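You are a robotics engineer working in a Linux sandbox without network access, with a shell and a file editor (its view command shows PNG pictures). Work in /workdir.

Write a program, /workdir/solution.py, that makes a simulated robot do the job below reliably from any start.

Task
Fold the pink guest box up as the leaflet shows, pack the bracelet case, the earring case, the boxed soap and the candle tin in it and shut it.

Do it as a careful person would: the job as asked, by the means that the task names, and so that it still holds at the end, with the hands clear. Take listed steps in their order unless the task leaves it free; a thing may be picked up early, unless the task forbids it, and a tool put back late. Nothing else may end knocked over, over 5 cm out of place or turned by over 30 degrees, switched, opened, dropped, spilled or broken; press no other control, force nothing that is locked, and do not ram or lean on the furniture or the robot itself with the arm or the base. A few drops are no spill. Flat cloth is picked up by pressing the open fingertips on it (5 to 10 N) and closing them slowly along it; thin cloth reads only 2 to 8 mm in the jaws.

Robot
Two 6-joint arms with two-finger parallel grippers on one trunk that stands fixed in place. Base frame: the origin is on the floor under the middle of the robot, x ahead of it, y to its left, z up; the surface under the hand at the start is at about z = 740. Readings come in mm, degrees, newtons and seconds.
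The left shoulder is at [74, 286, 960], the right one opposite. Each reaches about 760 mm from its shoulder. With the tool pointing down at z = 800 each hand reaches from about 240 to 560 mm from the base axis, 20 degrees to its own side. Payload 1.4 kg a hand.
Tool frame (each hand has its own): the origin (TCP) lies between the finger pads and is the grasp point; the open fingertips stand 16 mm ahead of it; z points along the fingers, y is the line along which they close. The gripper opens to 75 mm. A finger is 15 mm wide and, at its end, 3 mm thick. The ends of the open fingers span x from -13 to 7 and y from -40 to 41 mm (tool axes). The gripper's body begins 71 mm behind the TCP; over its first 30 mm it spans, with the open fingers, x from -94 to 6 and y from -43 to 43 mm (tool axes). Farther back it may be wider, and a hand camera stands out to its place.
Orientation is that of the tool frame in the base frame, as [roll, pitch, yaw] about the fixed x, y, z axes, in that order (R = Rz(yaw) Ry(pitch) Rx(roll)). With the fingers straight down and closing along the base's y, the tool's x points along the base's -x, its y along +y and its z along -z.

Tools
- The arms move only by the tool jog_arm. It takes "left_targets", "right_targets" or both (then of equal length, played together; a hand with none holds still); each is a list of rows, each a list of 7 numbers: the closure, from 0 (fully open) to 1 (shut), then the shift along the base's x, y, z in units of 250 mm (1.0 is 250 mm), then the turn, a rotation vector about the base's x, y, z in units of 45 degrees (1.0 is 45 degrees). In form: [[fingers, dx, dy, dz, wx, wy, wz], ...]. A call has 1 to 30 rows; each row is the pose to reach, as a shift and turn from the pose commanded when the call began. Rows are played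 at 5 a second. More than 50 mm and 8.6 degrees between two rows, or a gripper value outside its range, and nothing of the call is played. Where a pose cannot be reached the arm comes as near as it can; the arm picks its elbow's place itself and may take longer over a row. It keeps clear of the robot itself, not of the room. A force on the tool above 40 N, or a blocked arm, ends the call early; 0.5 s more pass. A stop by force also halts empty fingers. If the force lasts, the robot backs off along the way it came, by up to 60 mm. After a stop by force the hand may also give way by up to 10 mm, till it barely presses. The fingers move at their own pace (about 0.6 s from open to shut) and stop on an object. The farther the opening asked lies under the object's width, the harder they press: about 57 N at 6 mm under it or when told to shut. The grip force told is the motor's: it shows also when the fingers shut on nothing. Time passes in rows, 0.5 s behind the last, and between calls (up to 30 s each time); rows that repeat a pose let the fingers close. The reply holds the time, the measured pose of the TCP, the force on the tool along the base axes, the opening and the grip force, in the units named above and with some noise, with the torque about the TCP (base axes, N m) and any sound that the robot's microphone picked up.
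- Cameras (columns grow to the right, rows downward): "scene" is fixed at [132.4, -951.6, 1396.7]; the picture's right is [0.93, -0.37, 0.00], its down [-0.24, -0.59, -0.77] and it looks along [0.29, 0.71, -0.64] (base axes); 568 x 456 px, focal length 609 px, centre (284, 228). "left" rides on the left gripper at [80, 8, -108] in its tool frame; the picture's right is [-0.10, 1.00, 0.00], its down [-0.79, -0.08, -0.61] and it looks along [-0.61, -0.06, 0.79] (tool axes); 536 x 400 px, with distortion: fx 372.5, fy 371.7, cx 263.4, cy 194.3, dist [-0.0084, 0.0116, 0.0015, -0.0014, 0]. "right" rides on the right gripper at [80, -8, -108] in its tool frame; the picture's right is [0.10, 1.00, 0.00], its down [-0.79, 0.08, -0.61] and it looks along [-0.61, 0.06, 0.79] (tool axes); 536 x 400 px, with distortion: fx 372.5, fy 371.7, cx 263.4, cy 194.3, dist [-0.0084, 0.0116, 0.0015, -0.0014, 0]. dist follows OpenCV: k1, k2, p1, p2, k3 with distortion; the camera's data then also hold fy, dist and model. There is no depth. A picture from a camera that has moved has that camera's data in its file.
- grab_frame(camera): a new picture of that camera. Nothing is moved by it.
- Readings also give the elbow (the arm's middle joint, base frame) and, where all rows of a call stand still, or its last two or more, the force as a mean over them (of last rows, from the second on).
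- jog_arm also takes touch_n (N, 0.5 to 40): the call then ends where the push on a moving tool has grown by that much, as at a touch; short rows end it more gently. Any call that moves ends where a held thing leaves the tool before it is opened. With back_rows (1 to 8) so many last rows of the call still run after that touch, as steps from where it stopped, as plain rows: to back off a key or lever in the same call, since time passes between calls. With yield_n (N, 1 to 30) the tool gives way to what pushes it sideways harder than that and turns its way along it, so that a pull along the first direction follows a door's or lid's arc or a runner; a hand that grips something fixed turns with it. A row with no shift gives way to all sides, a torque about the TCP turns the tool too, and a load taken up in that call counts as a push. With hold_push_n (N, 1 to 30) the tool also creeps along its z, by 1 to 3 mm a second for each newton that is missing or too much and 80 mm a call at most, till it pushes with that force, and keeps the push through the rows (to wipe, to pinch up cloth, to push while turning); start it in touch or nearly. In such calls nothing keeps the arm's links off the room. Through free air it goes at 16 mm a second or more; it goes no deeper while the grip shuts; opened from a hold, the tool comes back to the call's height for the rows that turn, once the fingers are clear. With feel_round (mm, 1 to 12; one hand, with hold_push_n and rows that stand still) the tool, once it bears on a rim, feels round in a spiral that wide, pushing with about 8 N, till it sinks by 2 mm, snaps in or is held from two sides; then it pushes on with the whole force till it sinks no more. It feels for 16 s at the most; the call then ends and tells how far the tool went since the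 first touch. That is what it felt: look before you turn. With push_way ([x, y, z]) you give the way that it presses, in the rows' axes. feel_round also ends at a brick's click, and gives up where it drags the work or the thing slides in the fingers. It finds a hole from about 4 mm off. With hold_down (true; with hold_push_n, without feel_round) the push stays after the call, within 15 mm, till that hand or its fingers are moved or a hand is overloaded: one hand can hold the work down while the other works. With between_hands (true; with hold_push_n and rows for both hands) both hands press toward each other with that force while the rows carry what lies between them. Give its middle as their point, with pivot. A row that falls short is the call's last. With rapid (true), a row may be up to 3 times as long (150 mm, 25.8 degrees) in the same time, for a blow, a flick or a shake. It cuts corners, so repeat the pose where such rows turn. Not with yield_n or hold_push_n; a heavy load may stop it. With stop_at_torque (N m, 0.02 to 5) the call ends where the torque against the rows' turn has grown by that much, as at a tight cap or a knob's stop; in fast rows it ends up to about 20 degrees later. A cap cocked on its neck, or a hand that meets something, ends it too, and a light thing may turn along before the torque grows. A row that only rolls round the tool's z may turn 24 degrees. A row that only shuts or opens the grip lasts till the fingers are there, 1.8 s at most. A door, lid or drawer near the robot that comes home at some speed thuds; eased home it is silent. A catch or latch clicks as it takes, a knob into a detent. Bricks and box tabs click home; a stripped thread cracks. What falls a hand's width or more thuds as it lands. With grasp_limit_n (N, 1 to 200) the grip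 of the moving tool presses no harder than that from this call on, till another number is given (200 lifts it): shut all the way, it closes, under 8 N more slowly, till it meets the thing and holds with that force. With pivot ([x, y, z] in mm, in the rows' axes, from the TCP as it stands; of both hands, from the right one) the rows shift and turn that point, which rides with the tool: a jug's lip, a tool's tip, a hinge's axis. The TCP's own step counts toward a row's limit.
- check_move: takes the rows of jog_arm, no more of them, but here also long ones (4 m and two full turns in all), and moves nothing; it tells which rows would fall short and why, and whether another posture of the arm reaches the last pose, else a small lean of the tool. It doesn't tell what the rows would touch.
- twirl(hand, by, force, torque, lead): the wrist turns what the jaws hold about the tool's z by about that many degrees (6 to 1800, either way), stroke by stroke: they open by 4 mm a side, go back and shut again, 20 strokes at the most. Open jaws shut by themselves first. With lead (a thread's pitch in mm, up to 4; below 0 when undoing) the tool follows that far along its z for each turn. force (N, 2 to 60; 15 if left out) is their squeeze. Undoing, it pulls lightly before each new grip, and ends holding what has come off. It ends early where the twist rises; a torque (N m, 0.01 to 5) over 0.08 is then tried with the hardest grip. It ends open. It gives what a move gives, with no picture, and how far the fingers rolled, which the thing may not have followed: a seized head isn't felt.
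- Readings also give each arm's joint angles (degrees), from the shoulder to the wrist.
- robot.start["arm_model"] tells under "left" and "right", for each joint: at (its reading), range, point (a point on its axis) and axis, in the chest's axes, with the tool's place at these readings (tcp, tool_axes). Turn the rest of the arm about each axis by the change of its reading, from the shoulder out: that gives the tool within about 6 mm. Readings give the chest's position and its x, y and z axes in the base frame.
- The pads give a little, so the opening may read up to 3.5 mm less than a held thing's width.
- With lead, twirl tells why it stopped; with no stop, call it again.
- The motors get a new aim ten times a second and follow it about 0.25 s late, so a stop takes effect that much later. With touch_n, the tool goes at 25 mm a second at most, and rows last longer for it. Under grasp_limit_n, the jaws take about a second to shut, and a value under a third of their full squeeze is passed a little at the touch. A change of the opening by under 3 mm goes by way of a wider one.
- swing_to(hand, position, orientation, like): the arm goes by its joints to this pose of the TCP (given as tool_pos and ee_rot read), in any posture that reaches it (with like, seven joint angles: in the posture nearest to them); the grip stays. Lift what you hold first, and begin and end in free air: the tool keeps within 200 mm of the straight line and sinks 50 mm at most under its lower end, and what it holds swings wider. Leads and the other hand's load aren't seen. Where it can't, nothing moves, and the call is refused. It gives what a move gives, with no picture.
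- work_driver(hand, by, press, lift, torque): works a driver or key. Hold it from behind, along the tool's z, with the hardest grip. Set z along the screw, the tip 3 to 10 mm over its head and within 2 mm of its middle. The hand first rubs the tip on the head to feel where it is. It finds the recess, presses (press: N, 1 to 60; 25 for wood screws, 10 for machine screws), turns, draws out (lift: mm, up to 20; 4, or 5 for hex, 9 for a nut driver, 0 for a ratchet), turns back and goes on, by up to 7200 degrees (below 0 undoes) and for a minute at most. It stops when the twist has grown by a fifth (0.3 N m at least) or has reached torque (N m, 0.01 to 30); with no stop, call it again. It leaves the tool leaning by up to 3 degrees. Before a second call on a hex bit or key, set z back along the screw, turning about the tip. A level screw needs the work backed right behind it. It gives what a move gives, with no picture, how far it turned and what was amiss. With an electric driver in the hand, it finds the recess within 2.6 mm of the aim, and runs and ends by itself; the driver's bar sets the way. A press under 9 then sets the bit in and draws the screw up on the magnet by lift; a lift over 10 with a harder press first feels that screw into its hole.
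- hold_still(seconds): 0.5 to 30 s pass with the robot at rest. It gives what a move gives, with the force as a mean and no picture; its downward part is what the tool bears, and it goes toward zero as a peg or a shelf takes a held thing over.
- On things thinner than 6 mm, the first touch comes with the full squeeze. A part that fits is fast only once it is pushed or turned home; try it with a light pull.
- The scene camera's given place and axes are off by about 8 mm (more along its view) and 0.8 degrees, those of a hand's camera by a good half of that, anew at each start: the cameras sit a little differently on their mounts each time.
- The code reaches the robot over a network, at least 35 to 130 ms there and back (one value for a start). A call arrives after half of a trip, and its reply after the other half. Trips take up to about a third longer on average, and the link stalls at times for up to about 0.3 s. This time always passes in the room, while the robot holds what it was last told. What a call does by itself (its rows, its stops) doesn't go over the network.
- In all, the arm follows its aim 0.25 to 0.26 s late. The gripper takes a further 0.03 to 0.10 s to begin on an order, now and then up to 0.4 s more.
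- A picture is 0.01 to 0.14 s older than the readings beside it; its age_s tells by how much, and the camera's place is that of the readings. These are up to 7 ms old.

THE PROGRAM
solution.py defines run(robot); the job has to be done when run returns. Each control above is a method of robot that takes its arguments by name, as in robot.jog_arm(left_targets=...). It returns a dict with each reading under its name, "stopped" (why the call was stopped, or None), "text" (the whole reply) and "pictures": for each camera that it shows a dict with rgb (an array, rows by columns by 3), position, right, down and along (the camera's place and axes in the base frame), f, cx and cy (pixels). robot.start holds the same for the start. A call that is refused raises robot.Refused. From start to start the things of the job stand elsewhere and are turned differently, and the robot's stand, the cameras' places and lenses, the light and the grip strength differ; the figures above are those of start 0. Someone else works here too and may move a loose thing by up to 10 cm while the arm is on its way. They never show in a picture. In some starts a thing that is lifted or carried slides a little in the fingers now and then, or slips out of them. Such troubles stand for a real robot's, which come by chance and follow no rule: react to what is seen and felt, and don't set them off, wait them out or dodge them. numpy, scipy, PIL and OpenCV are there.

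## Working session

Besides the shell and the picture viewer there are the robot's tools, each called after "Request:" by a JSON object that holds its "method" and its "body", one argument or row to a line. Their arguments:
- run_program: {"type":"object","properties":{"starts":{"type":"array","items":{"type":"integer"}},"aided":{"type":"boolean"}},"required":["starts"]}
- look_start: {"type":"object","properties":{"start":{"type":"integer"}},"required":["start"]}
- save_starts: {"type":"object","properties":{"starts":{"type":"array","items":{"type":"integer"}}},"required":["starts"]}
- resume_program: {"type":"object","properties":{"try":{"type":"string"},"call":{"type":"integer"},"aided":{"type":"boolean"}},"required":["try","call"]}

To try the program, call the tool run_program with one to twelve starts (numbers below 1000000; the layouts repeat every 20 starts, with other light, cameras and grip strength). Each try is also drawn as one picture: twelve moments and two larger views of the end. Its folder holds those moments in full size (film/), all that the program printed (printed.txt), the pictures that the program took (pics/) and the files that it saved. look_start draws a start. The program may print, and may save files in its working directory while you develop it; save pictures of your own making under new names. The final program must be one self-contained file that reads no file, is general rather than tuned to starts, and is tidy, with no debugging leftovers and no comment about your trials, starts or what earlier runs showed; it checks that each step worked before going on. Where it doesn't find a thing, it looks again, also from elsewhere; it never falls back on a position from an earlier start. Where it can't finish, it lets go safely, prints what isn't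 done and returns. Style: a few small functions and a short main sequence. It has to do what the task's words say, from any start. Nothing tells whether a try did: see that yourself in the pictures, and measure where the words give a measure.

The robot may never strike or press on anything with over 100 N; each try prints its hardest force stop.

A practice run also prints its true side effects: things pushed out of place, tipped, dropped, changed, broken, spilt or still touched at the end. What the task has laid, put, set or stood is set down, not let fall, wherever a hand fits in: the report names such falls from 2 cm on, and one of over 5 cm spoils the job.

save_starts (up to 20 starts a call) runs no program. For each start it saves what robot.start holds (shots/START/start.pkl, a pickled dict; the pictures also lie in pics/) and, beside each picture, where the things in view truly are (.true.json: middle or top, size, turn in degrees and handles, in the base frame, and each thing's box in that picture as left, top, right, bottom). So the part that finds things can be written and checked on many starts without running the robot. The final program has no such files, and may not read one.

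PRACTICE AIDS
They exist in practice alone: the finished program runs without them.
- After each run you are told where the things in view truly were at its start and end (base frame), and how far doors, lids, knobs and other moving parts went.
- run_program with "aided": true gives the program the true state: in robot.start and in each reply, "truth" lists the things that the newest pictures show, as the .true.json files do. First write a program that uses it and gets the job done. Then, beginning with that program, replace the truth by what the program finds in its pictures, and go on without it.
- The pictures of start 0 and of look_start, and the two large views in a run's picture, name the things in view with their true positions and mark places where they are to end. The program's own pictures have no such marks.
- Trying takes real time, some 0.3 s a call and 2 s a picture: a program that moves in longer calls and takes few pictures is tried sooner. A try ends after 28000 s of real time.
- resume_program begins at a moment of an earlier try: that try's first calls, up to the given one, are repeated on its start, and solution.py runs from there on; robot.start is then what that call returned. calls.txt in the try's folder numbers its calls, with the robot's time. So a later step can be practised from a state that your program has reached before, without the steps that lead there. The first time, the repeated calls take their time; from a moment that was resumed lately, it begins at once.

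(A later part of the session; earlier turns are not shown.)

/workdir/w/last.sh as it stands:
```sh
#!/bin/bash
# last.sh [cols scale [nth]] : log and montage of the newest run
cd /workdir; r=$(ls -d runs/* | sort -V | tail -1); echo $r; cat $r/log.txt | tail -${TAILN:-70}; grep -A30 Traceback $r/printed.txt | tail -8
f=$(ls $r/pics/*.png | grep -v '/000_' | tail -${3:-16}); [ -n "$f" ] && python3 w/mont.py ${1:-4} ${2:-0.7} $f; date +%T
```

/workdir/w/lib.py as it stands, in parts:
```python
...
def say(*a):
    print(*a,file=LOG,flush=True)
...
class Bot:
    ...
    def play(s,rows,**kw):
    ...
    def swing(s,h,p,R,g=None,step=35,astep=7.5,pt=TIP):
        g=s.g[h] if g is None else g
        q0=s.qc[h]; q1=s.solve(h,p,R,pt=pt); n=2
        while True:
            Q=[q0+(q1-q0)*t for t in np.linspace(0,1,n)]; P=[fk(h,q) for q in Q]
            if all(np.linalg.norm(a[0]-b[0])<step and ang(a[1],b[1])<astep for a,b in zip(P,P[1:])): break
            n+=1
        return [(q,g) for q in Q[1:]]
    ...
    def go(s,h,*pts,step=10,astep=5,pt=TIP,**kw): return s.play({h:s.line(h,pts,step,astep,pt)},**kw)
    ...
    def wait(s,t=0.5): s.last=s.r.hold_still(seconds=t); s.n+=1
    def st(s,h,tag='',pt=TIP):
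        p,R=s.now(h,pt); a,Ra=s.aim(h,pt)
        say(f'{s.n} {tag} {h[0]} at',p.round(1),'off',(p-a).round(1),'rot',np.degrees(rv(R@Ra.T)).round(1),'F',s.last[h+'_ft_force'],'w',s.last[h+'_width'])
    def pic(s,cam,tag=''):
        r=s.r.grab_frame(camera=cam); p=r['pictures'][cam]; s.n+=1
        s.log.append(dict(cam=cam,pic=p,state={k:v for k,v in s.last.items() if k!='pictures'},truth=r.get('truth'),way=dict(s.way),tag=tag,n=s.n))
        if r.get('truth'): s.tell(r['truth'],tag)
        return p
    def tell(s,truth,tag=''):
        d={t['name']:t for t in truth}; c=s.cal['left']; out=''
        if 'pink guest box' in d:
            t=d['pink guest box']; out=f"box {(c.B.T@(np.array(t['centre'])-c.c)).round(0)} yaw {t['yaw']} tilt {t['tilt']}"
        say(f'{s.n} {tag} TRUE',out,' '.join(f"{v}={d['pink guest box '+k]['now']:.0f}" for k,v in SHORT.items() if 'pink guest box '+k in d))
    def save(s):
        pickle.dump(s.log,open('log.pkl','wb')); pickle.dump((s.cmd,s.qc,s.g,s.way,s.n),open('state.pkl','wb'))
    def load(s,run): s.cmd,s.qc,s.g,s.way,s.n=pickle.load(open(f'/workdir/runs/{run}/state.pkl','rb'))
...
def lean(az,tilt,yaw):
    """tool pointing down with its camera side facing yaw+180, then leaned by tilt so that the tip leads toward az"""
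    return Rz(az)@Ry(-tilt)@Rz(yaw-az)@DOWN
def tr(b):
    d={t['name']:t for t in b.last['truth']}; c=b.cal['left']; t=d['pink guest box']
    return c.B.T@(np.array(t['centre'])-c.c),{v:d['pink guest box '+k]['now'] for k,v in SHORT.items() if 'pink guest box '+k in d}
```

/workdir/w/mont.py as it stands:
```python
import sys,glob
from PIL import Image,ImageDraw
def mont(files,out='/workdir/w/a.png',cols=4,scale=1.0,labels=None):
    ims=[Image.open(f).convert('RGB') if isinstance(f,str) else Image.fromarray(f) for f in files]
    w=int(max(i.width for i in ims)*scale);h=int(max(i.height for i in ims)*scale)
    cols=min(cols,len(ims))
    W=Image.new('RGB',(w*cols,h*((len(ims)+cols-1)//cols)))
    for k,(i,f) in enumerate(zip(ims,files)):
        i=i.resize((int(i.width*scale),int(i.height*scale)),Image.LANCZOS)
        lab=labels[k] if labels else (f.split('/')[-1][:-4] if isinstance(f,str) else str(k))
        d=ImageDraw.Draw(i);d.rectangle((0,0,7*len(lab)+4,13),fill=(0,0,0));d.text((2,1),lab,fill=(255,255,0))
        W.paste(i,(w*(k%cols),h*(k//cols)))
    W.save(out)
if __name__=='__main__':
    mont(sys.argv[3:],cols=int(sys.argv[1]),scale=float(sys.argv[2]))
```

View /workdir/w/a.png

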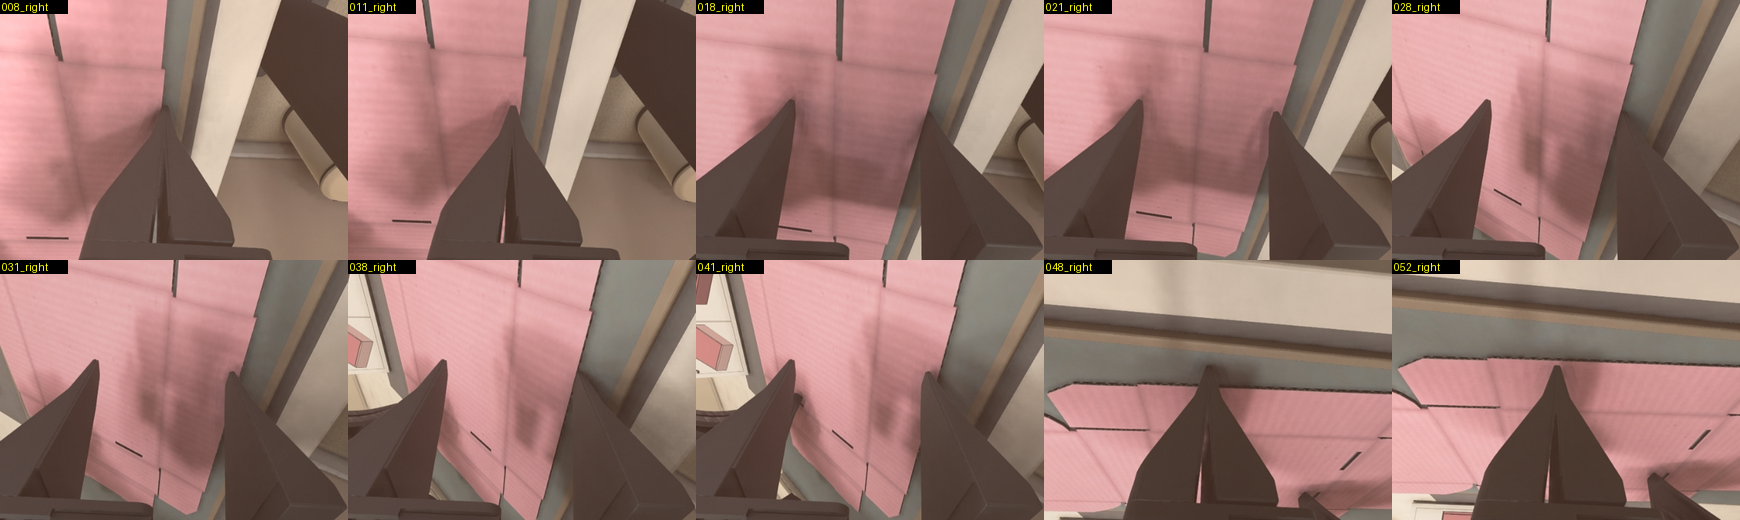

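```bash
cd /workdir; sed -i "s/\['now'\]:.0f/['now']:.1f/" w/lib.py
cat > solution.py <<'E'
import sys; sys.path.insert(0,'/workdir/w')
from lib import *
def run(robot):
    C=pickle.load(open('/workdir/w/C.pkl','rb')); b=Bot(robot,{h:C['003_start6',h] for h in SIGN})
    def T(tag=''):
        c,a=tr(b); say('    ',tag,c.round(0),{k:v for k,v in a.items() if abs(v)>.2})
    try:
        RL=lean(-70,35,-70); RR=lean(0,30,80)
        b.play({'left':b.swing('left',[50,0,40],RL,1),'right':b.swing('right',[-190,-125,60],RR,1)})
        b.go('left',([50,0,-8],),step=7); b.st('left'); b.pic('scene')
        b.go('left',([5,0,-8],),step=4); b.st('left'); T()
        b.go('left',([10,0,20],),([20,70,20],),([20,70,-30],),step=8); b.st('left'); T()
        c,_=tr(b); x0=c[0]-86.5; y=-60
        b.go('right',([x0-66,y,20],),([x0-66,y,-13],),step=8); b.st('right');T()
        b.go('right',([x0-40,y,-13],),step=3); b.st('right');T(); b.pic('right')
        def arc(a,r=38): return ([x0-r*np.cos(np.radians(a))-5*np.sin(np.radians(a)),y,-2+r*np.sin(np.radians(a))-5*np.cos(np.radians(a))],)
        for a in (5,15,30):
            b.go('right',arc(a),step=3); b.st('right',a); T()
        b.pic('right')
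        b.go('right',arc(5),step=3); b.st('right','back'); T()
        for top,back in ((60,20),(90,40),(110,50),(130,60),(150,70)):
            b.go('right',*[arc(a) for a in range(back,top+1,10)],step=7); b.st('right',top); T(); b.pic('right')
            b.go('right',*[arc(a) for a in range(top,back-1,-10)],step=7); b.st('right','back'); T()
        b.wait(5); T(); b.wait(10); T(); b.pic('scene'); b.st('left')
    finally: b.save()
E
```

```text
(no output)
```

Request:
{"method": "run_program", "body": {
  "starts": [6],
  "aided": true
}}

```text
start 6: the program ran to its end; ended at 63 s after 31 calls; force stops 0; side effects: guest box is still touched; picture: runs/009_start6/film.png
truly, at the start (base frame, mm): pink guest box middle [448.0, -28.0, 750.0], turned 179.0 degrees; bracelet case middle [542.0, 348.0, 760.0], turned -179.0 degrees; pink guest box inside top [448.0, -30.0, 752.0], turned 179.0 degrees; earring case middle [311.0, 179.0, 762.0], turned -176.0 degrees; boxed soap middle [405.0, 372.0, 760.0], turned 118.0 degrees; candle tin middle [414.0, -431.0, 762.0], turned -20.0 degrees; pink guest box right front ear middle [338.0, 92.0, 750.0], turned to -0.0 degrees (shut 90.0, open 0.0); pink guest box lid flap middle [441.0, -368.0, 750.0], turned to 0.0 degrees (shut 90.0, open 0.0); pink guest box inner wall middle [452.0, 149.0, 750.0], turned to 0.0 degrees (shut 90.0, open 0.0); pink guest box wall top middle [451.0, 120.0, 750.0], turned to -0.0 degrees (shut 90.0, open 0.0); pink guest box right lid wing middle [340.0, -261.0, 750.0], turned to 0.0 degrees (shut 90.0, open 0.0); pink guest box front wall middle [451.0, 90.0, 750.0], turned to -0.0 degrees (shut 90.0, open 0.0); pink guest box right side middle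 [335.0, -26.0, 750.0], turned to 0.0 degrees (shut 90.0, open 0.0); pink guest box lid middle [443.0, -259.0, 750.0], turned to 0.0 degrees (shut 90.0, open 0.0); packing board middle [448.0, -50.0, 744.0], turned -91.0 degrees; pink guest box left front ear middle [564.0, 87.0, 750.0], turned to -0.0 degrees (shut 90.0, open 0.0)
truly, at the end (base frame, mm): pink guest box middle [445.0, -30.0, 750.0], turned 179.0 degrees; bracelet case middle [543.0, 348.0, 760.0], turned -179.0 degrees; pink guest box inside top [445.0, -31.0, 752.0], turned 179.0 degrees; earring case middle [311.0, 179.0, 762.0], turned -176.0 degrees; boxed soap middle [406.0, 372.0, 760.0], turned 118.0 degrees; candle tin middle [414.0, -432.0, 762.0], turned -20.0 degrees; pink guest box front wall middle [446.0, 88.0, 750.0], turned to 0.0 degrees (shut 90.0, open 0.0); pink guest box right back ear middle [330.0, -146.0, 751.0], turned to 0.0 degrees (shut 90.0, open 0.0); pink guest box right side middle [331.0, -28.0, 750.0], turned to 0.0 degrees (shut 90.0, open 0.0); pink guest box wall top middle [447.0, 118.0, 750.0], turned to -0.0 degrees (shut 90.0, open 0.0); pink guest box left front ear middle [559.0, 86.0, 750.0], turned to 0.0 degrees (shut 90.0, open 0.0); packing board middle [448.0, -50.0, 744.0], turned -91.0 degrees; pink guest box inner wall middle [447.0, 148.0, 750.0], turned to -0.0 degrees (shut 90.0, open 0.0); pink guest box left side middle [558.0, -32.0, 750.0], turned to 0.0 degrees (shut 90.0, open 0.0); pink guest box back wall middle [443.0, -148.0, 750.0], turned to 0.0 degrees (shut 90.0, open 0.0); pink guest box right front ear middle [333.0, 89.0, 750.0], turned to 0.0 degrees (shut 90.0, open 0.0)
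truly, parts that move: pink guest box right front ear turns from 90 (shut) to 0 (open) degrees: -0 at the start, -0 to -0 on the way, 0 at the end; pink guest box lid flap turns from 90 (shut) to 0 (open) degrees: 0 at the start, 0 to 0 on the way, 0 at the end; pink guest box inner wall turns from 90 (shut) to 0 (open) degrees: 0 at the start, 0 to 0 on the way, -0 at the end; pink guest box wall top turns from 90 (shut) to 0 (open) degrees: -0 at the start, -0 to -0 on the way, -0 at the end; pink guest box right lid wing turns from 90 (shut) to 0 (open) degrees: 0 at the start, 0 to 0 on the way, -0 at the end; pink guest box front wall turns from 90 (shut) to 0 (open) degrees: -0 at the start, -0 to -0 on the way, 0 at the end; pink guest box right side turns from 90 (shut) to 0 (open) degrees: 0 at the start, 0 to 0 on the way, 0 at the end; pink guest box lid turns from 90 (shut) to 0 (open) degrees: 0 at the start, 0 to 0 on the way, 0 at the end
```

```bash
cd /workdir; w/last.sh 5 0.65 10 | grep -v TRUE
```

```text
runs/009_start6
   ! 1 ["right hand out of reach, approached as far as the arm can: row 12 (row 12: the arm would meet the robot's body; short by 4.0 mm and 1.0 degrees)"]
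2  l at [52.7  1.1  2.1] off [ 2.7  1.1 10. ] rot [-0.2 -0.2  0.4] F [-3.8, 2.9, 6.0] w 0.0
4  l at [23.1 -1.9  2.4] off [18.1 -1.9 10.3] rot [-1.2 -3.5  0.8] F [4.2, -1.3, 1.2] w 0.0
      [-4. -1. -2.] {}
5  l at [20.7 66.7  0.2] off [ 0.6 -3.3 30.1] rot [-1.3 -0.  -0. ] F [-5.1, 4.9, 14.0] w 0.0
      [-5. -0. -2.] {}
6  r at [-156.2  -60.1   -5.5] off [ 1.3 -0.1  7.5] rot [-0.  -0.8 -0.1] F [-3.1, -1.5, 8.2] w 0.2
      [-5. -0. -2.] {}
7  r at [-154.8  -61.2   -5.6] off [-23.3  -1.2   7.4] rot [-1.7  2.8  1.7] F [-14.3, -0.8, 15.9] w 0.2
      [-5. -0. -2.] {}
9 5 r at [-154.5  -60.7   -5.4] off [-24.7  -0.6  -1.7] rot [-1.1  4.2  1.6] F [-10.7, 0.9, 7.8] w 0.2
      [-5. -1. -2.] {}
10 15 r at [-135.8  -61.5    2. ] off [-6.3 -1.5 -1. ] rot [ 0.   1.  -0.3] F [-1.6, -0.1, 1.3] w 0.2
      [-5. -1. -2.] {}
11 30 r at [-130.3  -60.4    9.2] off [-3.4 -0.4 -3.4] rot [0.1 0.4 0.1] F [-1.1, -0.5, -1.3] w 0.2
      [-5. -1. -2.] {}
13 back r at [-128.8  -58.7    0.1] off [1.  1.3 3.8] rot [ 0.3 -0.4  0. ] F [-0.6, -0.7, 2.4] w 0.2
      [-4. -1. -2.] {}
14 60 r at [-116.4  -61.7   27.3] off [-1.5 -1.6 -1.1] rot [-0.3 -0.3 -0.1] F [0.1, 0.4, -1.4] w 0.2
      [-4. -1. -2.] {}
16 back r at [-127.5  -60.5    9.1] off [ 1.4 -0.5  2.8] rot [ 0.3 -0.3 -0.1] F [0.2, 0.5, 2.6] w 0.2
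      [-4. -1. -2.] {}
17 90 r at [-97.6 -60.4  37. ] off [-1.1 -0.4  1. ] rot [ 0.1 -0.6 -0.1] F [-0.7, -0.7, 0.4] w 0.2
      [-4. -1. -2.] {}
19 back r at [-121.8  -60.2   22.2] off [ 2.  -0.2  3.6] rot [ 0.2 -0.3 -0.1] F [-0.5, 0.3, 1.3] w 0.2
      [-4. -1. -2.] {}
20 110 r at [-84.4 -60.7  37.7] off [-1.2 -0.7  2.3] rot [ 0.2 -0.6 -0.1] F [-1.0, -1.9, -0.1] w 0.2
      [-4. -1. -2.] {}
22 back r at [-118.5  -61.4   24.9] off [ 1.3 -1.4  1. ] rot [ 0.  -0.2 -0.1] F [0.4, 1.5, 0.2] w 0.2
      [-4. -1. -2.] {}
23 130 r at [-72.6 -60.6  32.6] off [-1.6 -0.6  2.3] rot [-0.1 -0.4 -0.2] F [-2.2, -2.6, 0.5] w 0.2
      [-4. -1. -2.] {}
25 back r at [-114.3  -62.5   27.2] off [ 0.5 -2.5 -1.2] rot [-0.2  0.  -0.1] F [1.9, 1.1, -1.1] w 0.2
      [-4. -1. -2.] {}
26 150 r at [-62.7 -61.5  23. ] off [-1.6 -1.5  1.7] rot [-0.1 -0.4 -0.1] F [-2.5, -1.6, 1.7] w 0.2
      [-4. -1. -2.] {}
28 back r at [-108.2  -62.    30.9] off [ 1.  -2.  -1.1] rot [-0.3  0.2 -0.1] F [2.0, 1.9, -1.3] w 0.2
      [-4. -1. -2.] {}
      [-4. -1. -2.] {}
      [-3. -2. -2.] {}
31  l at [22.5 65.2  0.3] off [ 2.5 -4.7 30.2] rot [-2.  -0.2 -0. ] F [-5.6, 4.3, 12.9] w 0.0
16:20:55
```

View /workdir/w/a.png

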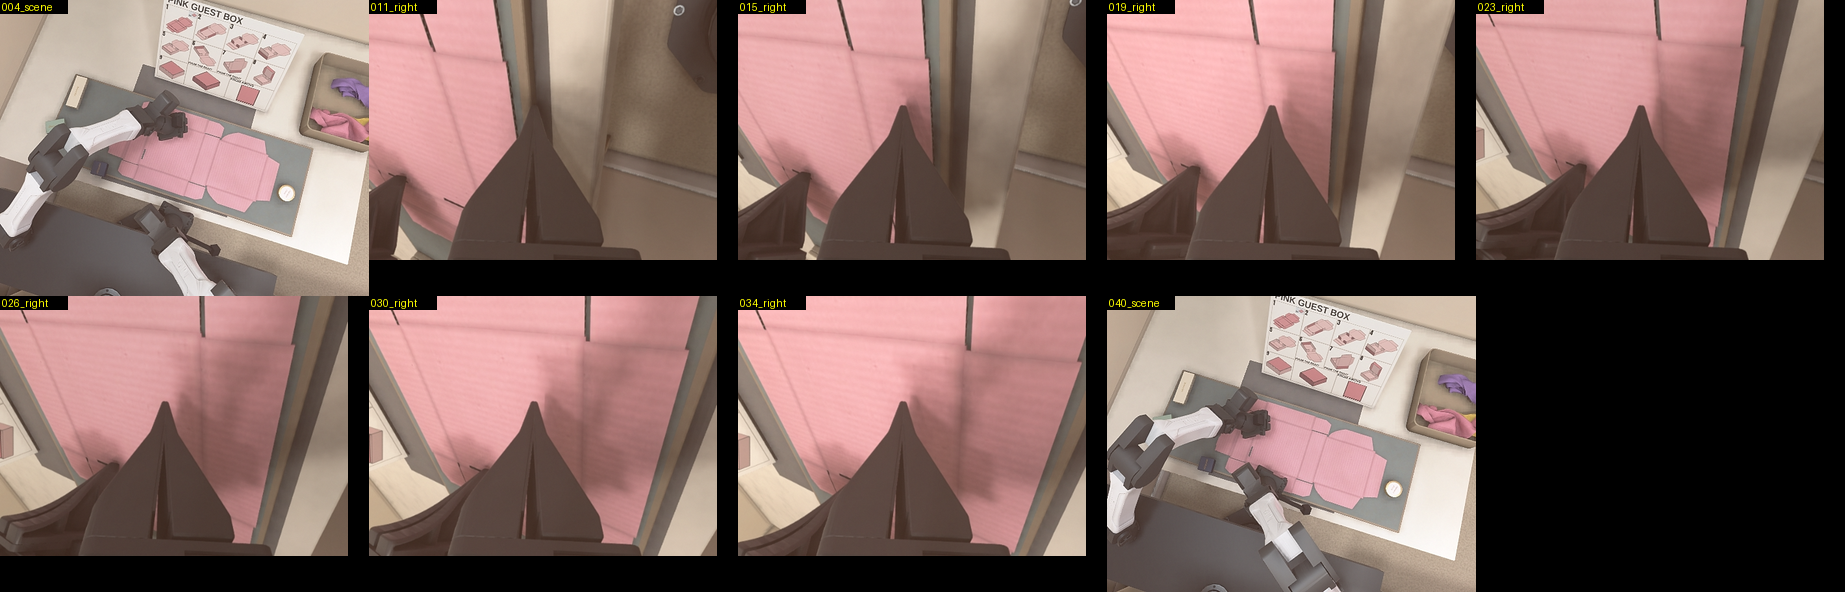

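```bash
cd /workdir; ls; ls w runs shots | head -100; cat w/lib.py; cat solution.py
```

```text
pics
runs
shots
solution.py
start0
w
runs:
002_start0
003_start17
003_start6
004_start17
005_start17
006_start17
007_start6
008_start6
009_start6

shots:
0
1
10
11
12
13
14
15
16
17
18
19
2
3
4
5
6
7
8
9

w:
C.pkl
D.pkl
__pycache__
a.png
b.png
cal.py
geo.py
kin.py
kin0.py
last.sh
lib.py
lib0.py
mont.py
rect.py
t1.py
t2.py
t3.py
t4.py
t5.py
t6.py
t7.py
t8.py
tr.py
vis0.py
import numpy as np, pickle, time, os
from cal import *
TIP=np.array([0,0,15.5])
LAG=np.array([.1,.33,.2,.16,.18,.25])
LOG=open('log.txt','a') if 'runs' in os.getcwd() else None
def say(*a):
    print(*a,file=LOG,flush=True)
def slerp(R0,R1,t): return rot(rv(R1@R0.T)*t)@R0
def ang(R0,R1): return np.degrees(np.linalg.norm(rv(R1@R0.T)))
SHORT={'right side':'Sn','left side':'Sf','right front ear':'Efn','left front ear':'Eff','right back ear':'Ebn','left back ear':'Ebf','front wall':'F','wall top':'T','inner wall':'I','back wall':'B','lid':'L','right lid wing':'Wn','left lid wing':'Wf','lid flap':'P'}
class Bot:
    def __init__(s,robot,cal):
        s.r=robot; s.last=robot.start; s.cal=cal; s.cmd={}; s.g={}; s.log=[]; s.n=0; s.way={h:np.zeros(6) for h in SIGN}; s.qc={}
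        if 'left_tool_pos' not in s.last: s.last=robot.hold_still(seconds=0.5)
        for h in SIGN:
            s.sync(h); s.g[h]=1-min(75,s.last[h+'_width'])/75
    def sync(s,h):
        s.cmd[h]=pose(s.last,h); s.qc[h]=s.q(h)
    def q(s,h): return ik(h,*pose(s.last,h),joints(s.last,h))[0]
    def now(s,h,pt=TIP):
        p,R=s.cal[h].tool(s.q(h),s.way[h]); return p+R@pt,R
    def aim(s,h,pt=TIP):
        p,R=s.cal[h].tool(s.qc[h]); return p+R@pt,R
    def play(s,rows,**kw):
        n=max(len(v) for v in rows.values())
        rows={h:v+[v[-1]]*(n-len(v)) for h,v in rows.items()}
        for i in range(0,n,30):
            a={}
            for h,v in rows.items():
                p0,R0=s.cmd[h]; a[h+'_targets']=[]
                for q,g in v[i:i+30]:
                    p,R=fk(h,q); a[h+'_targets'].append([float(g),*((p-p0)/250).tolist(),*(rv(R@R0.T)/(np.pi/4)).tolist()])
            s.last=s.r.jog_arm(**a,**kw); s.n+=1
            for h,v in rows.items():
                for q,g in v[i:i+30]:
                    s.way[h]=np.clip(s.way[h]+(q-s.qc[h])/0.4,-1,1); s.qc[h]=q; s.g[h]=g
                s.cmd[h]=fk(h,q)
            extra=[l for l in s.last['text'].split('\n') if not l.startswith(('t:','left_','right_','chest','left joints','right joints'))]
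            if extra: say('   !',s.n,extra)
            if s.last['stopped'] or 'out of reach' in s.last['text']:
                for h in rows:
                    if s.last['stopped'] or h+' hand out of reach' in s.last['text']: s.sync(h)
                break
        return s.last
    def solve(s,h,p,R,q0=None,pt=TIP):
        p=np.array(p,float)-R@pt
        q,e=s.cal[h].solve(p,R,s.qc[h] if q0 is None else q0)
        if e>0.5: q,e=s.cal[h].solve(p,R)
        assert e<0.5,(h,p,q,e)
        return q
    def swing(s,h,p,R,g=None,step=35,astep=7.5,pt=TIP):
        g=s.g[h] if g is None else g
        q0=s.qc[h]; q1=s.solve(h,p,R,pt=pt); n=2
        while True:
            Q=[q0+(q1-q0)*t for t in np.linspace(0,1,n)]; P=[fk(h,q) for q in Q]
            if all(np.linalg.norm(a[0]-b[0])<step and ang(a[1],b[1])<astep for a,b in zip(P,P[1:])): break
            n+=1
        return [(q,g) for q in Q[1:]]
    def line(s,h,pts,step=10,astep=5,pt=TIP):
        """pts: list of (p,R or None,g or None)"""
        p0,R0=s.aim(h,pt); g0=s.g[h]; q=s.qc[h]; rows=[]
        for w in pts:
            p=np.array(w[0],float); R=w[1] if len(w)>1 and w[1] is not None else R0; g=w[2] if len(w)>2 else g0
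            n=max(1,int(np.ceil(max(np.linalg.norm(p-p0)/step,ang(R0,R)/astep)-1e-3)))
            for t in np.arange(1,n+1)/n:
                q=s.solve(h,p0+(p-p0)*t,slerp(R0,R,t),q,pt); rows.append((q,g0+(g-g0)*t))
            p0,R0,g0=p,R,g
        return rows
    def go(s,h,*pts,step=10,astep=5,pt=TIP,**kw): return s.play({h:s.line(h,pts,step,astep,pt)},**kw)
    def to(s,h,p,R,g=None,**kw): return s.play({h:s.swing(h,p,R,g,**kw)})
    def wait(s,t=0.5): s.last=s.r.hold_still(seconds=t); s.n+=1
    def st(s,h,tag='',pt=TIP):
        p,R=s.now(h,pt); a,Ra=s.aim(h,pt)
        say(f'{s.n} {tag} {h[0]} at',p.round(1),'off',(p-a).round(1),'rot',np.degrees(rv(R@Ra.T)).round(1),'F',s.last[h+'_ft_force'],'w',s.last[h+'_width'])
    def pic(s,cam,tag=''):
        r=s.r.grab_frame(camera=cam); p=r['pictures'][cam]; s.n+=1
        s.log.append(dict(cam=cam,pic=p,state={k:v for k,v in s.last.items() if k!='pictures'},truth=r.get('truth'),way=dict(s.way),tag=tag,n=s.n))
        if r.get('truth'): s.tell(r['truth'],tag)
        return p
    def tell(s,truth,tag=''):
        d={t['name']:t for t in truth}; c=s.cal['left']; out=''
        if 'pink guest box' in d:
            t=d['pink guest box']; out=f"box {(c.B.T@(np.array(t['centre'])-c.c)).round(0)} yaw {t['yaw']} tilt {t['tilt']}"
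        say(f'{s.n} {tag} TRUE',out,' '.join(f"{v}={d['pink guest box '+k]['now']:.1f}" for k,v in SHORT.items() if 'pink guest box '+k in d))
    def save(s):
        pickle.dump(s.log,open('log.pkl','wb')); pickle.dump((s.cmd,s.qc,s.g,s.way,s.n),open('state.pkl','wb'))
    def load(s,run): s.cmd,s.qc,s.g,s.way,s.n=pickle.load(open(f'/workdir/runs/{run}/state.pkl','rb'))
def tool(z,y):
    z=np.array(z,float); z/=np.linalg.norm(z); y=np.array(y,float); y-=z*(y@z); y/=np.linalg.norm(y)
    return np.array([np.cross(y,z),y,z]).T
def lean(az,tilt,yaw):
    """tool pointing down with its camera side facing yaw+180, then leaned by tilt so that the tip leads toward az"""
    return Rz(az)@Ry(-tilt)@Rz(yaw-az)@DOWN
def tr(b):
    d={t['name']:t for t in b.last['truth']}; c=b.cal['left']; t=d['pink guest box']
    return c.B.T@(np.array(t['centre'])-c.c),{v:d['pink guest box '+k]['now'] for k,v in SHORT.items() if 'pink guest box '+k in d}
import sys; sys.path.insert(0,'/workdir/w')
from lib import *
def run(robot):
    C=pickle.load(open('/workdir/w/C.pkl','rb')); b=Bot(robot,{h:C['003_start6',h] for h in SIGN})
    def T(tag=''):
        c,a=tr(b); say('    ',tag,c.round(0),{k:v for k,v in a.items() if abs(v)>.2})
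    try:
        RL=lean(-70,35,-70); RR=lean(0,30,80)
        b.play({'left':b.swing('left',[50,0,40],RL,1),'right':b.swing('right',[-190,-125,60],RR,1)})
        b.go('left',([50,0,-8],),step=7); b.st('left'); b.pic('scene')
        b.go('left',([5,0,-8],),step=4); b.st('left'); T()
        b.go('left',([10,0,20],),([20,70,20],),([20,70,-30],),step=8); b.st('left'); T()
        c,_=tr(b); x0=c[0]-86.5; y=-60
        b.go('right',([x0-66,y,20],),([x0-66,y,-13],),step=8); b.st('right');T()
        b.go('right',([x0-40,y,-13],),step=3); b.st('right');T(); b.pic('right')
        def arc(a,r=38): return ([x0-r*np.cos(np.radians(a))-5*np.sin(np.radians(a)),y,-2+r*np.sin(np.radians(a))-5*np.cos(np.radians(a))],)
        for a in (5,15,30):
            b.go('right',arc(a),step=3); b.st('right',a); T()
        b.pic('right')
        b.go('right',arc(5),step=3); b.st('right','back'); T()
        for top,back in ((60,20),(90,40),(110,50),(130,60),(150,70)):
            b.go('right',*[arc(a) for a in range(back,top+1,10)],step=7); b.st('right',top); T(); b.pic('right')
            b.go('right',*[arc(a) for a in range(top,back-1,-10)],step=7); b.st('right','back'); T()
        b.wait(5); T(); b.wait(10); T(); b.pic('scene'); b.st('left')
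    finally: b.save()
```

```bash
cd /workdir; cat w/kin.py; cat w/cal.py; cat w/vis0.py; cat w/last.sh
```

```text
import numpy as np
from scipy.spatial.transform import Rotation as Rot
np.set_printoptions(precision=2,suppress=True,linewidth=160)
SIGN={'left':-1.,'right':1.}
LO=np.array([-148,-88,2,-88,2,-118.]); HI=np.array([173,118,175,88,178,118.])
def chain(h):
    s=SIGN[h]; y=-300*s
    ax=np.array([[0,0,s],[0,1,0],[0,1,0],[0,1,0],[s,0,0],[0,0,s]],float)
    pt=np.array([[60,y,960],[80,y,960],[80,y,1224],[20,y,1469],[20,y,1543],[20,y,1578]],float)
    return ax,pt,np.array([64,y,1709.3])
CH={h:chain(h) for h in SIGN}
def rot(v):
    v=np.asarray(v,float); a=np.sqrt(v@v)
    if a<1e-12: return np.eye(3)
    x,y,z=v/a; K=np.array([[0,-z,y],[z,0,-x],[-y,x,0]])
    return np.eye(3)+np.sin(a)*K+(1-np.cos(a))*K@K
def rv(R): return Rot.from_matrix(R).as_rotvec()
def Rx(d): return rot([np.radians(d),0,0])
def Ry(d): return rot([0,np.radians(d),0])
def Rz(d): return rot([0,0,np.radians(d)])
def fk(h,q,full=False):
    ax,pt,tcp=CH[h]; R=np.eye(3); t=np.zeros(3); A=[];P=[]
    qq=np.radians(np.asarray(q,float)-[0,0,0,0,90,0])
    for a,p,x in zip(ax,pt,qq):
        A.append(R@a);P.append(R@p+t)
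        M=rot(a*x); t=t+R@(p-M@p); R=R@M
    p=R@tcp+t
    if full: return p,R,np.array(A),np.array(P)
    return p,R
def jac(h,q):
    p,R,A,P=fk(h,q,True)
    return p,R,np.vstack([np.cross(A,p-P).T,A.T])
def ik(h,p,R,q0=None,it=40):
    if q0 is None:
        s=SIGN[h]; az=np.degrees(np.arctan2(p[1]+300*s,p[0]-60))*s
        q0=[az,30,90,50,90,az]
    q=np.array(q0,float)
    for _ in range(it):
        pp,RR,J=jac(h,q)
        e=np.r_[p-pp,200*rv(R@RR.T)]; J[3:]*=200
        if e@e<1e-4: break
        d=np.degrees(np.linalg.solve(J.T@J+25*np.eye(6),J.T@e))
        d*=min(1,20/max(1e-9,abs(d).max()))
        q=np.clip(q+d,LO,HI)
    return q,float(np.linalg.norm(e))
DOWN=np.diag([-1.,1,-1])
def joints(r,h): return np.delete(np.array(r[h+'_joint angles']),2)
def pose(r,h): return np.array(r[h+'_tool_pos']),Rot.from_euler('xyz',r[h+'_ee_rot'],degrees=True).as_matrix()
def orient(az,tilt,roll=0):
    """fingers lean from straight down by tilt toward azimuth az; roll 0 has the camera behind/below"""
    return Rz(az)@Ry(-tilt)@DOWN@Rz(roll)
from vis0 import *
LASH=np.array([-.155,-.03,-.03,-.07,-.04,-.04])
def mount0(h):
    s=SIGN[h]; r=np.array([0.097*s,0.9953,0]); a=np.array([-0.607,0.0592*s,0.7925]); a-=r*(a@r); a/=np.linalg.norm(a)
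    return np.array([80,-8*s,-108.]),np.array([r,np.cross(a,r),a]).T
def grav(h,q):
    p,R,A,P=fk(h,q,True)
    pts=np.array([(P[1]+P[2])/2,(P[2]+P[3])/2,P[3],P[4],p+R@[-44,0,-100]]); w=np.array([1.3,1.0,.4,.4,0.8])*-9.81e-3
    return np.array([sum(np.cross(A[j],pts[k]-P[j])[2]*w[k] for k in range(max(0,j-1),5)) for j in range(6)])
SD=np.array([8,8,8,1.2,1.2,1.2, .5,2,2,3,3,3, 5,5,5,.45,.45,.45, 0.001,.1,.2,.7,.7,0.001])
class Cal:
    def __init__(s,h,c,B): s.h=h; s.c=np.array(c,float); s.B=B; s.x=np.zeros(24); s.obs=[]
    def base(s,x):
        R=rot(np.radians(x[3:6]))@s.B.T
        return x[:3]-R@s.c,R
    def tool(s,q,way=0,x=None,g=None):
        x=s.x if x is None else x
        p,R=fk(s.h,q+x[6:12]+x[18:]*(grav(s.h,q) if g is None else g)+LASH*way); t,B=s.base(x)
        return B@p+t,B@R
    def mount(s,x=None):
        x=s.x if x is None else x
        mp,mR=mount0(s.h); return mp+x[12:15],rot(np.radians(x[15:18]))@mR
    def camera(s,q,way=0,x=None,g=None):
        p,R=s.tool(q,way,x,g); mp,mR=s.mount(x); return p+R@mp,R@mR
    def qpic(s,pic,q0):
        p,R=camT(pic); mp,mR=mount0(s.h); R=R@mR.T
        return ik(s.h,p-R@mp,R,q0)[0]
    def add(s,q,way,p,R,H):
        C=np.linalg.inv(H)+np.diag([.35**2]*3+[np.radians(.09)**2]*3)
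        s.obs.append((q,way,grav(s.h,q),p,R,np.linalg.cholesky(np.linalg.inv(C)).T))
    def res(s,x):
        out=[]
        for q,way,g,p,R,W in s.obs:
            cp,cR=s.camera(q,way,x,g); out.append(W@np.r_[cp-p,rv(cR@R.T)])
        return np.array(out)
    def fit(s,its=4,extra=None):
        for it in range(its):
            w=np.ones(len(s.obs)) if it<1 else 1/np.sqrt(1+(s.res(s.x)**2).sum(1)/20)
            f=lambda x: np.r_[(s.res(x)*w[:,None]).ravel(),x/SD,extra(x) if extra else []]
            r=f(s.x); J=np.array([(f(s.x+e*.01)-r)/.01 for e in np.eye(24)]).T
            s.x=s.x-np.linalg.lstsq(J,r,rcond=None)[0]
        s.cov=np.linalg.inv(J.T@J)
        return np.sqrt((s.res(s.x)**2).mean(1))
    def solve(s,p,R,q0=None):
        t,B=s.base(s.x); q,e=ik(s.h,B.T@(p-t),B.T@R,None if q0 is None else q0+s.x[6:12])
        q=q-s.x[6:12]; return q-s.x[18:]*grav(s.h,q),e
import numpy as np, cv2
from scipy import ndimage as ndi
from kin import *
HALF=[(0,202),(29,202),(30,205),(62,205),(63,202),(80,202),(84,146),(84,146),(88,147.5),(128,147.5),(138.5,128),(138.5,88),(140,88),(140,-88),(138.5,-88),(138.5,-128),(128,-147.5),(88,-147.5),(84,-148),(100,-157),(116,-176),(128,-198),(128,-295),(84,-312),(84,-319),(78,-319),(67,-364),(0,-364)]
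def camT(pic):
    R=np.array([pic['right'],pic['down'],pic['along']],float).T
    u,_,v=np.linalg.svd(R); return np.array(pic['position'],float),u@v
def project(pic,p,R,X):
    c=(X-p)@R; z=np.maximum(c[:,2],1); x=c[:,0]/z; y=c[:,1]/z
    k1,k2,p1,p2,_=pic.get('dist',np.zeros(5)); r=np.minimum(x*x+y*y,2); s=1+k1*r+k2*r*r
    return np.c_[pic['f']*(x*s+2*p1*x*y+p2*(r+2*x*x))+pic['cx'],pic.get('fy',pic['f'])*(y*s+p1*(r+2*y*y)+2*p2*x*y)+pic['cy']]
def rays(pic,R,uv):
    K=np.array([[pic['f'],0,pic['cx']],[0,pic.get('fy',pic['f']),pic['cy']],[0,0,1]])
    n=cv2.undistortPoints(np.asarray(uv,float).reshape(-1,1,2),K,np.asarray(pic.get('dist',np.zeros(5)),float)).reshape(-1,2)
    return np.c_[n,np.ones(len(n))]@R.T
def onplane(pic,p,R,uv,z):
    d=rays(pic,R,uv); return p+d*((z-p[2])/d[:,2])[:,None]
def sample(img,uv): return ndi.map_coordinates(img,[uv[...,1],uv[...,0]],order=1,cval=np.nan)
def chans(pic):
    a=cv2.GaussianBlur(pic['rgb'].astype(np.float32),(0,0),0.7)
    pink=cv2.GaussianBlur(a[...,0]+a[...,2]-2*a[...,1],(0,0),0.6); lum=a.mean(2)
    dark=(a.max(2)<112)&(pink<26)
    dark=ndi.binary_opening(dark,np.ones((9,9)))
    bad=ndi.binary_dilation(dark,iterations=5)
    pink[bad]=np.nan; lum[bad]=np.nan
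    return pink,lum
def segs_to_points(segs,step=4):
    X=[];T=[];K=[];I=[]
    for i,(a,b,k) in enumerate(segs):
        a=np.array(a,float);b=np.array(b,float);L=np.linalg.norm(b-a)
        if L<6: continue
        for t in np.linspace(2.5,L-2.5,max(1,int(L/step))):
            for m in (1,-1):
                d=(b-a)/L; x=a+d*t
                n=np.array([-d[1],d[0]])
                X.append([x[0]*m,x[1],0]);T.append([n[0]*m,n[1],0]);K.append(k);I.append(i)
    return np.array(X),np.array(T),np.array(K),np.array(I)
def measure(pic,ch,p,R,X,N,K,rng):
    """offset in px along the image normal; N points outward of the pink"""
    pink,lum=ch
    uv=project(pic,p,R,X); tn=project(pic,p,R,X+np.cross(N,[0,0,1]))-uv; out=project(pic,p,R,X+N)-uv
    n=np.c_[-tn[:,1],tn[:,0]]; n/=np.linalg.norm(n,axis=1)[:,None]+1e-9; sc=(n*out).sum(1); n*=np.sign(sc)[:,None]; sc=abs(sc)
    tn/=np.linalg.norm(tn,axis=1)[:,None]+1e-9
    s=np.arange(-rng-5,rng+5.1,0.5)
    G=uv[:,None]+n[:,None]*s[None,:,None]
    P=sum(sample(pink,G+tn[:,None]*o) for o in (-1.5,0,1.5))/3; Lm=sum(sample(lum,G+tn[:,None]*o) for o in (-3,-1.5,0,1.5,3))/5
    Pf=np.nan_to_num(P);Lf=np.where(np.isnan(Lm),np.nanmean(Lm),Lm)
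    edge=-ndi.gaussian_filter1d(Pf,2,axis=1,order=1)*5/30
    slit=ndi.gaussian_filter1d(Lf,3,axis=1,order=2)*25/15
    crease=ndi.gaussian_filter1d(Lf,4,axis=1,order=2)*16/1.0
    S=np.where((K==0)[:,None],edge,np.where((K==1)[:,None],slit,crease))
    inv=ndi.maximum_filter1d(np.isnan(P)|np.isnan(Lm),13,axis=1); S[inv]=0; S[:,:10]=0;S[:,-10:]=0
    j=np.argmax(S*np.exp(-(s/(1.5*rng))**2),1).clip(1,len(s)-2); i=np.arange(len(j))
    a,b,c=S[i,j-1],S[i,j],S[i,j+1]
    off=s[j]+0.5*np.clip(0.5*(a-c)/np.minimum(a-2*b+c,-1e-6),-1,1)
    ok=(b>0.45)&(a>0)&(c>0)&(((X-p)@R)[:,2]>30)
    return uv+n*off[:,None],n,ok,sc
def fitpose(pic,ch,p,R,X,N,K,ranges=(40,40,25,15,8,5,3,3),prior=(25,0.1)):
    p0,R0=p.copy(),R.copy()
    for rng in ranges:
        m,n,ok,sc=measure(pic,ch,p,R,X,N,K,rng)
        if rng>8: ok&=K<2
        for it in range(4):
            f=lambda d: ((project(pic,p+d[:3],rot(d[3:])@R,X[ok])-m[ok])*n[ok]).sum(1)
            r=f(np.zeros(6)); J=np.array([(f(np.eye(6)[k]*e)-r)/e for k,e in enumerate([.1]*3+[1e-3]*3)]).T
            sg=max(0.4,rng/8); w=1/(1+(r/sg)**2)/sg**2*np.where(K[ok]==2,0.3,1)/10
            Pm=np.diag([prior[0]**-2]*3+[prior[1]**-2]*3); H=J.T@(J*w[:,None])+Pm
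            d=-np.linalg.solve(H,J.T@(w*r)+Pm@np.r_[p-p0,rv(R@R0.T)])
            p=p+d[:3];R=rot(d[3:])@R
    return p,R,H,(m,n,ok,sc,r)
#!/bin/bash
# last.sh [cols scale [nth]] : log and montage of the newest run
cd /workdir; r=$(ls -d runs/* | sort -V | tail -1); echo $r; cat $r/log.txt | tail -${TAILN:-70}; grep -A30 Traceback $r/printed.txt | tail -8
f=$(ls $r/pics/*.png | grep -v '/000_' | tail -${3:-16}); [ -n "$f" ] && python3 w/mont.py ${1:-4} ${2:-0.7} $f; date +%T
```

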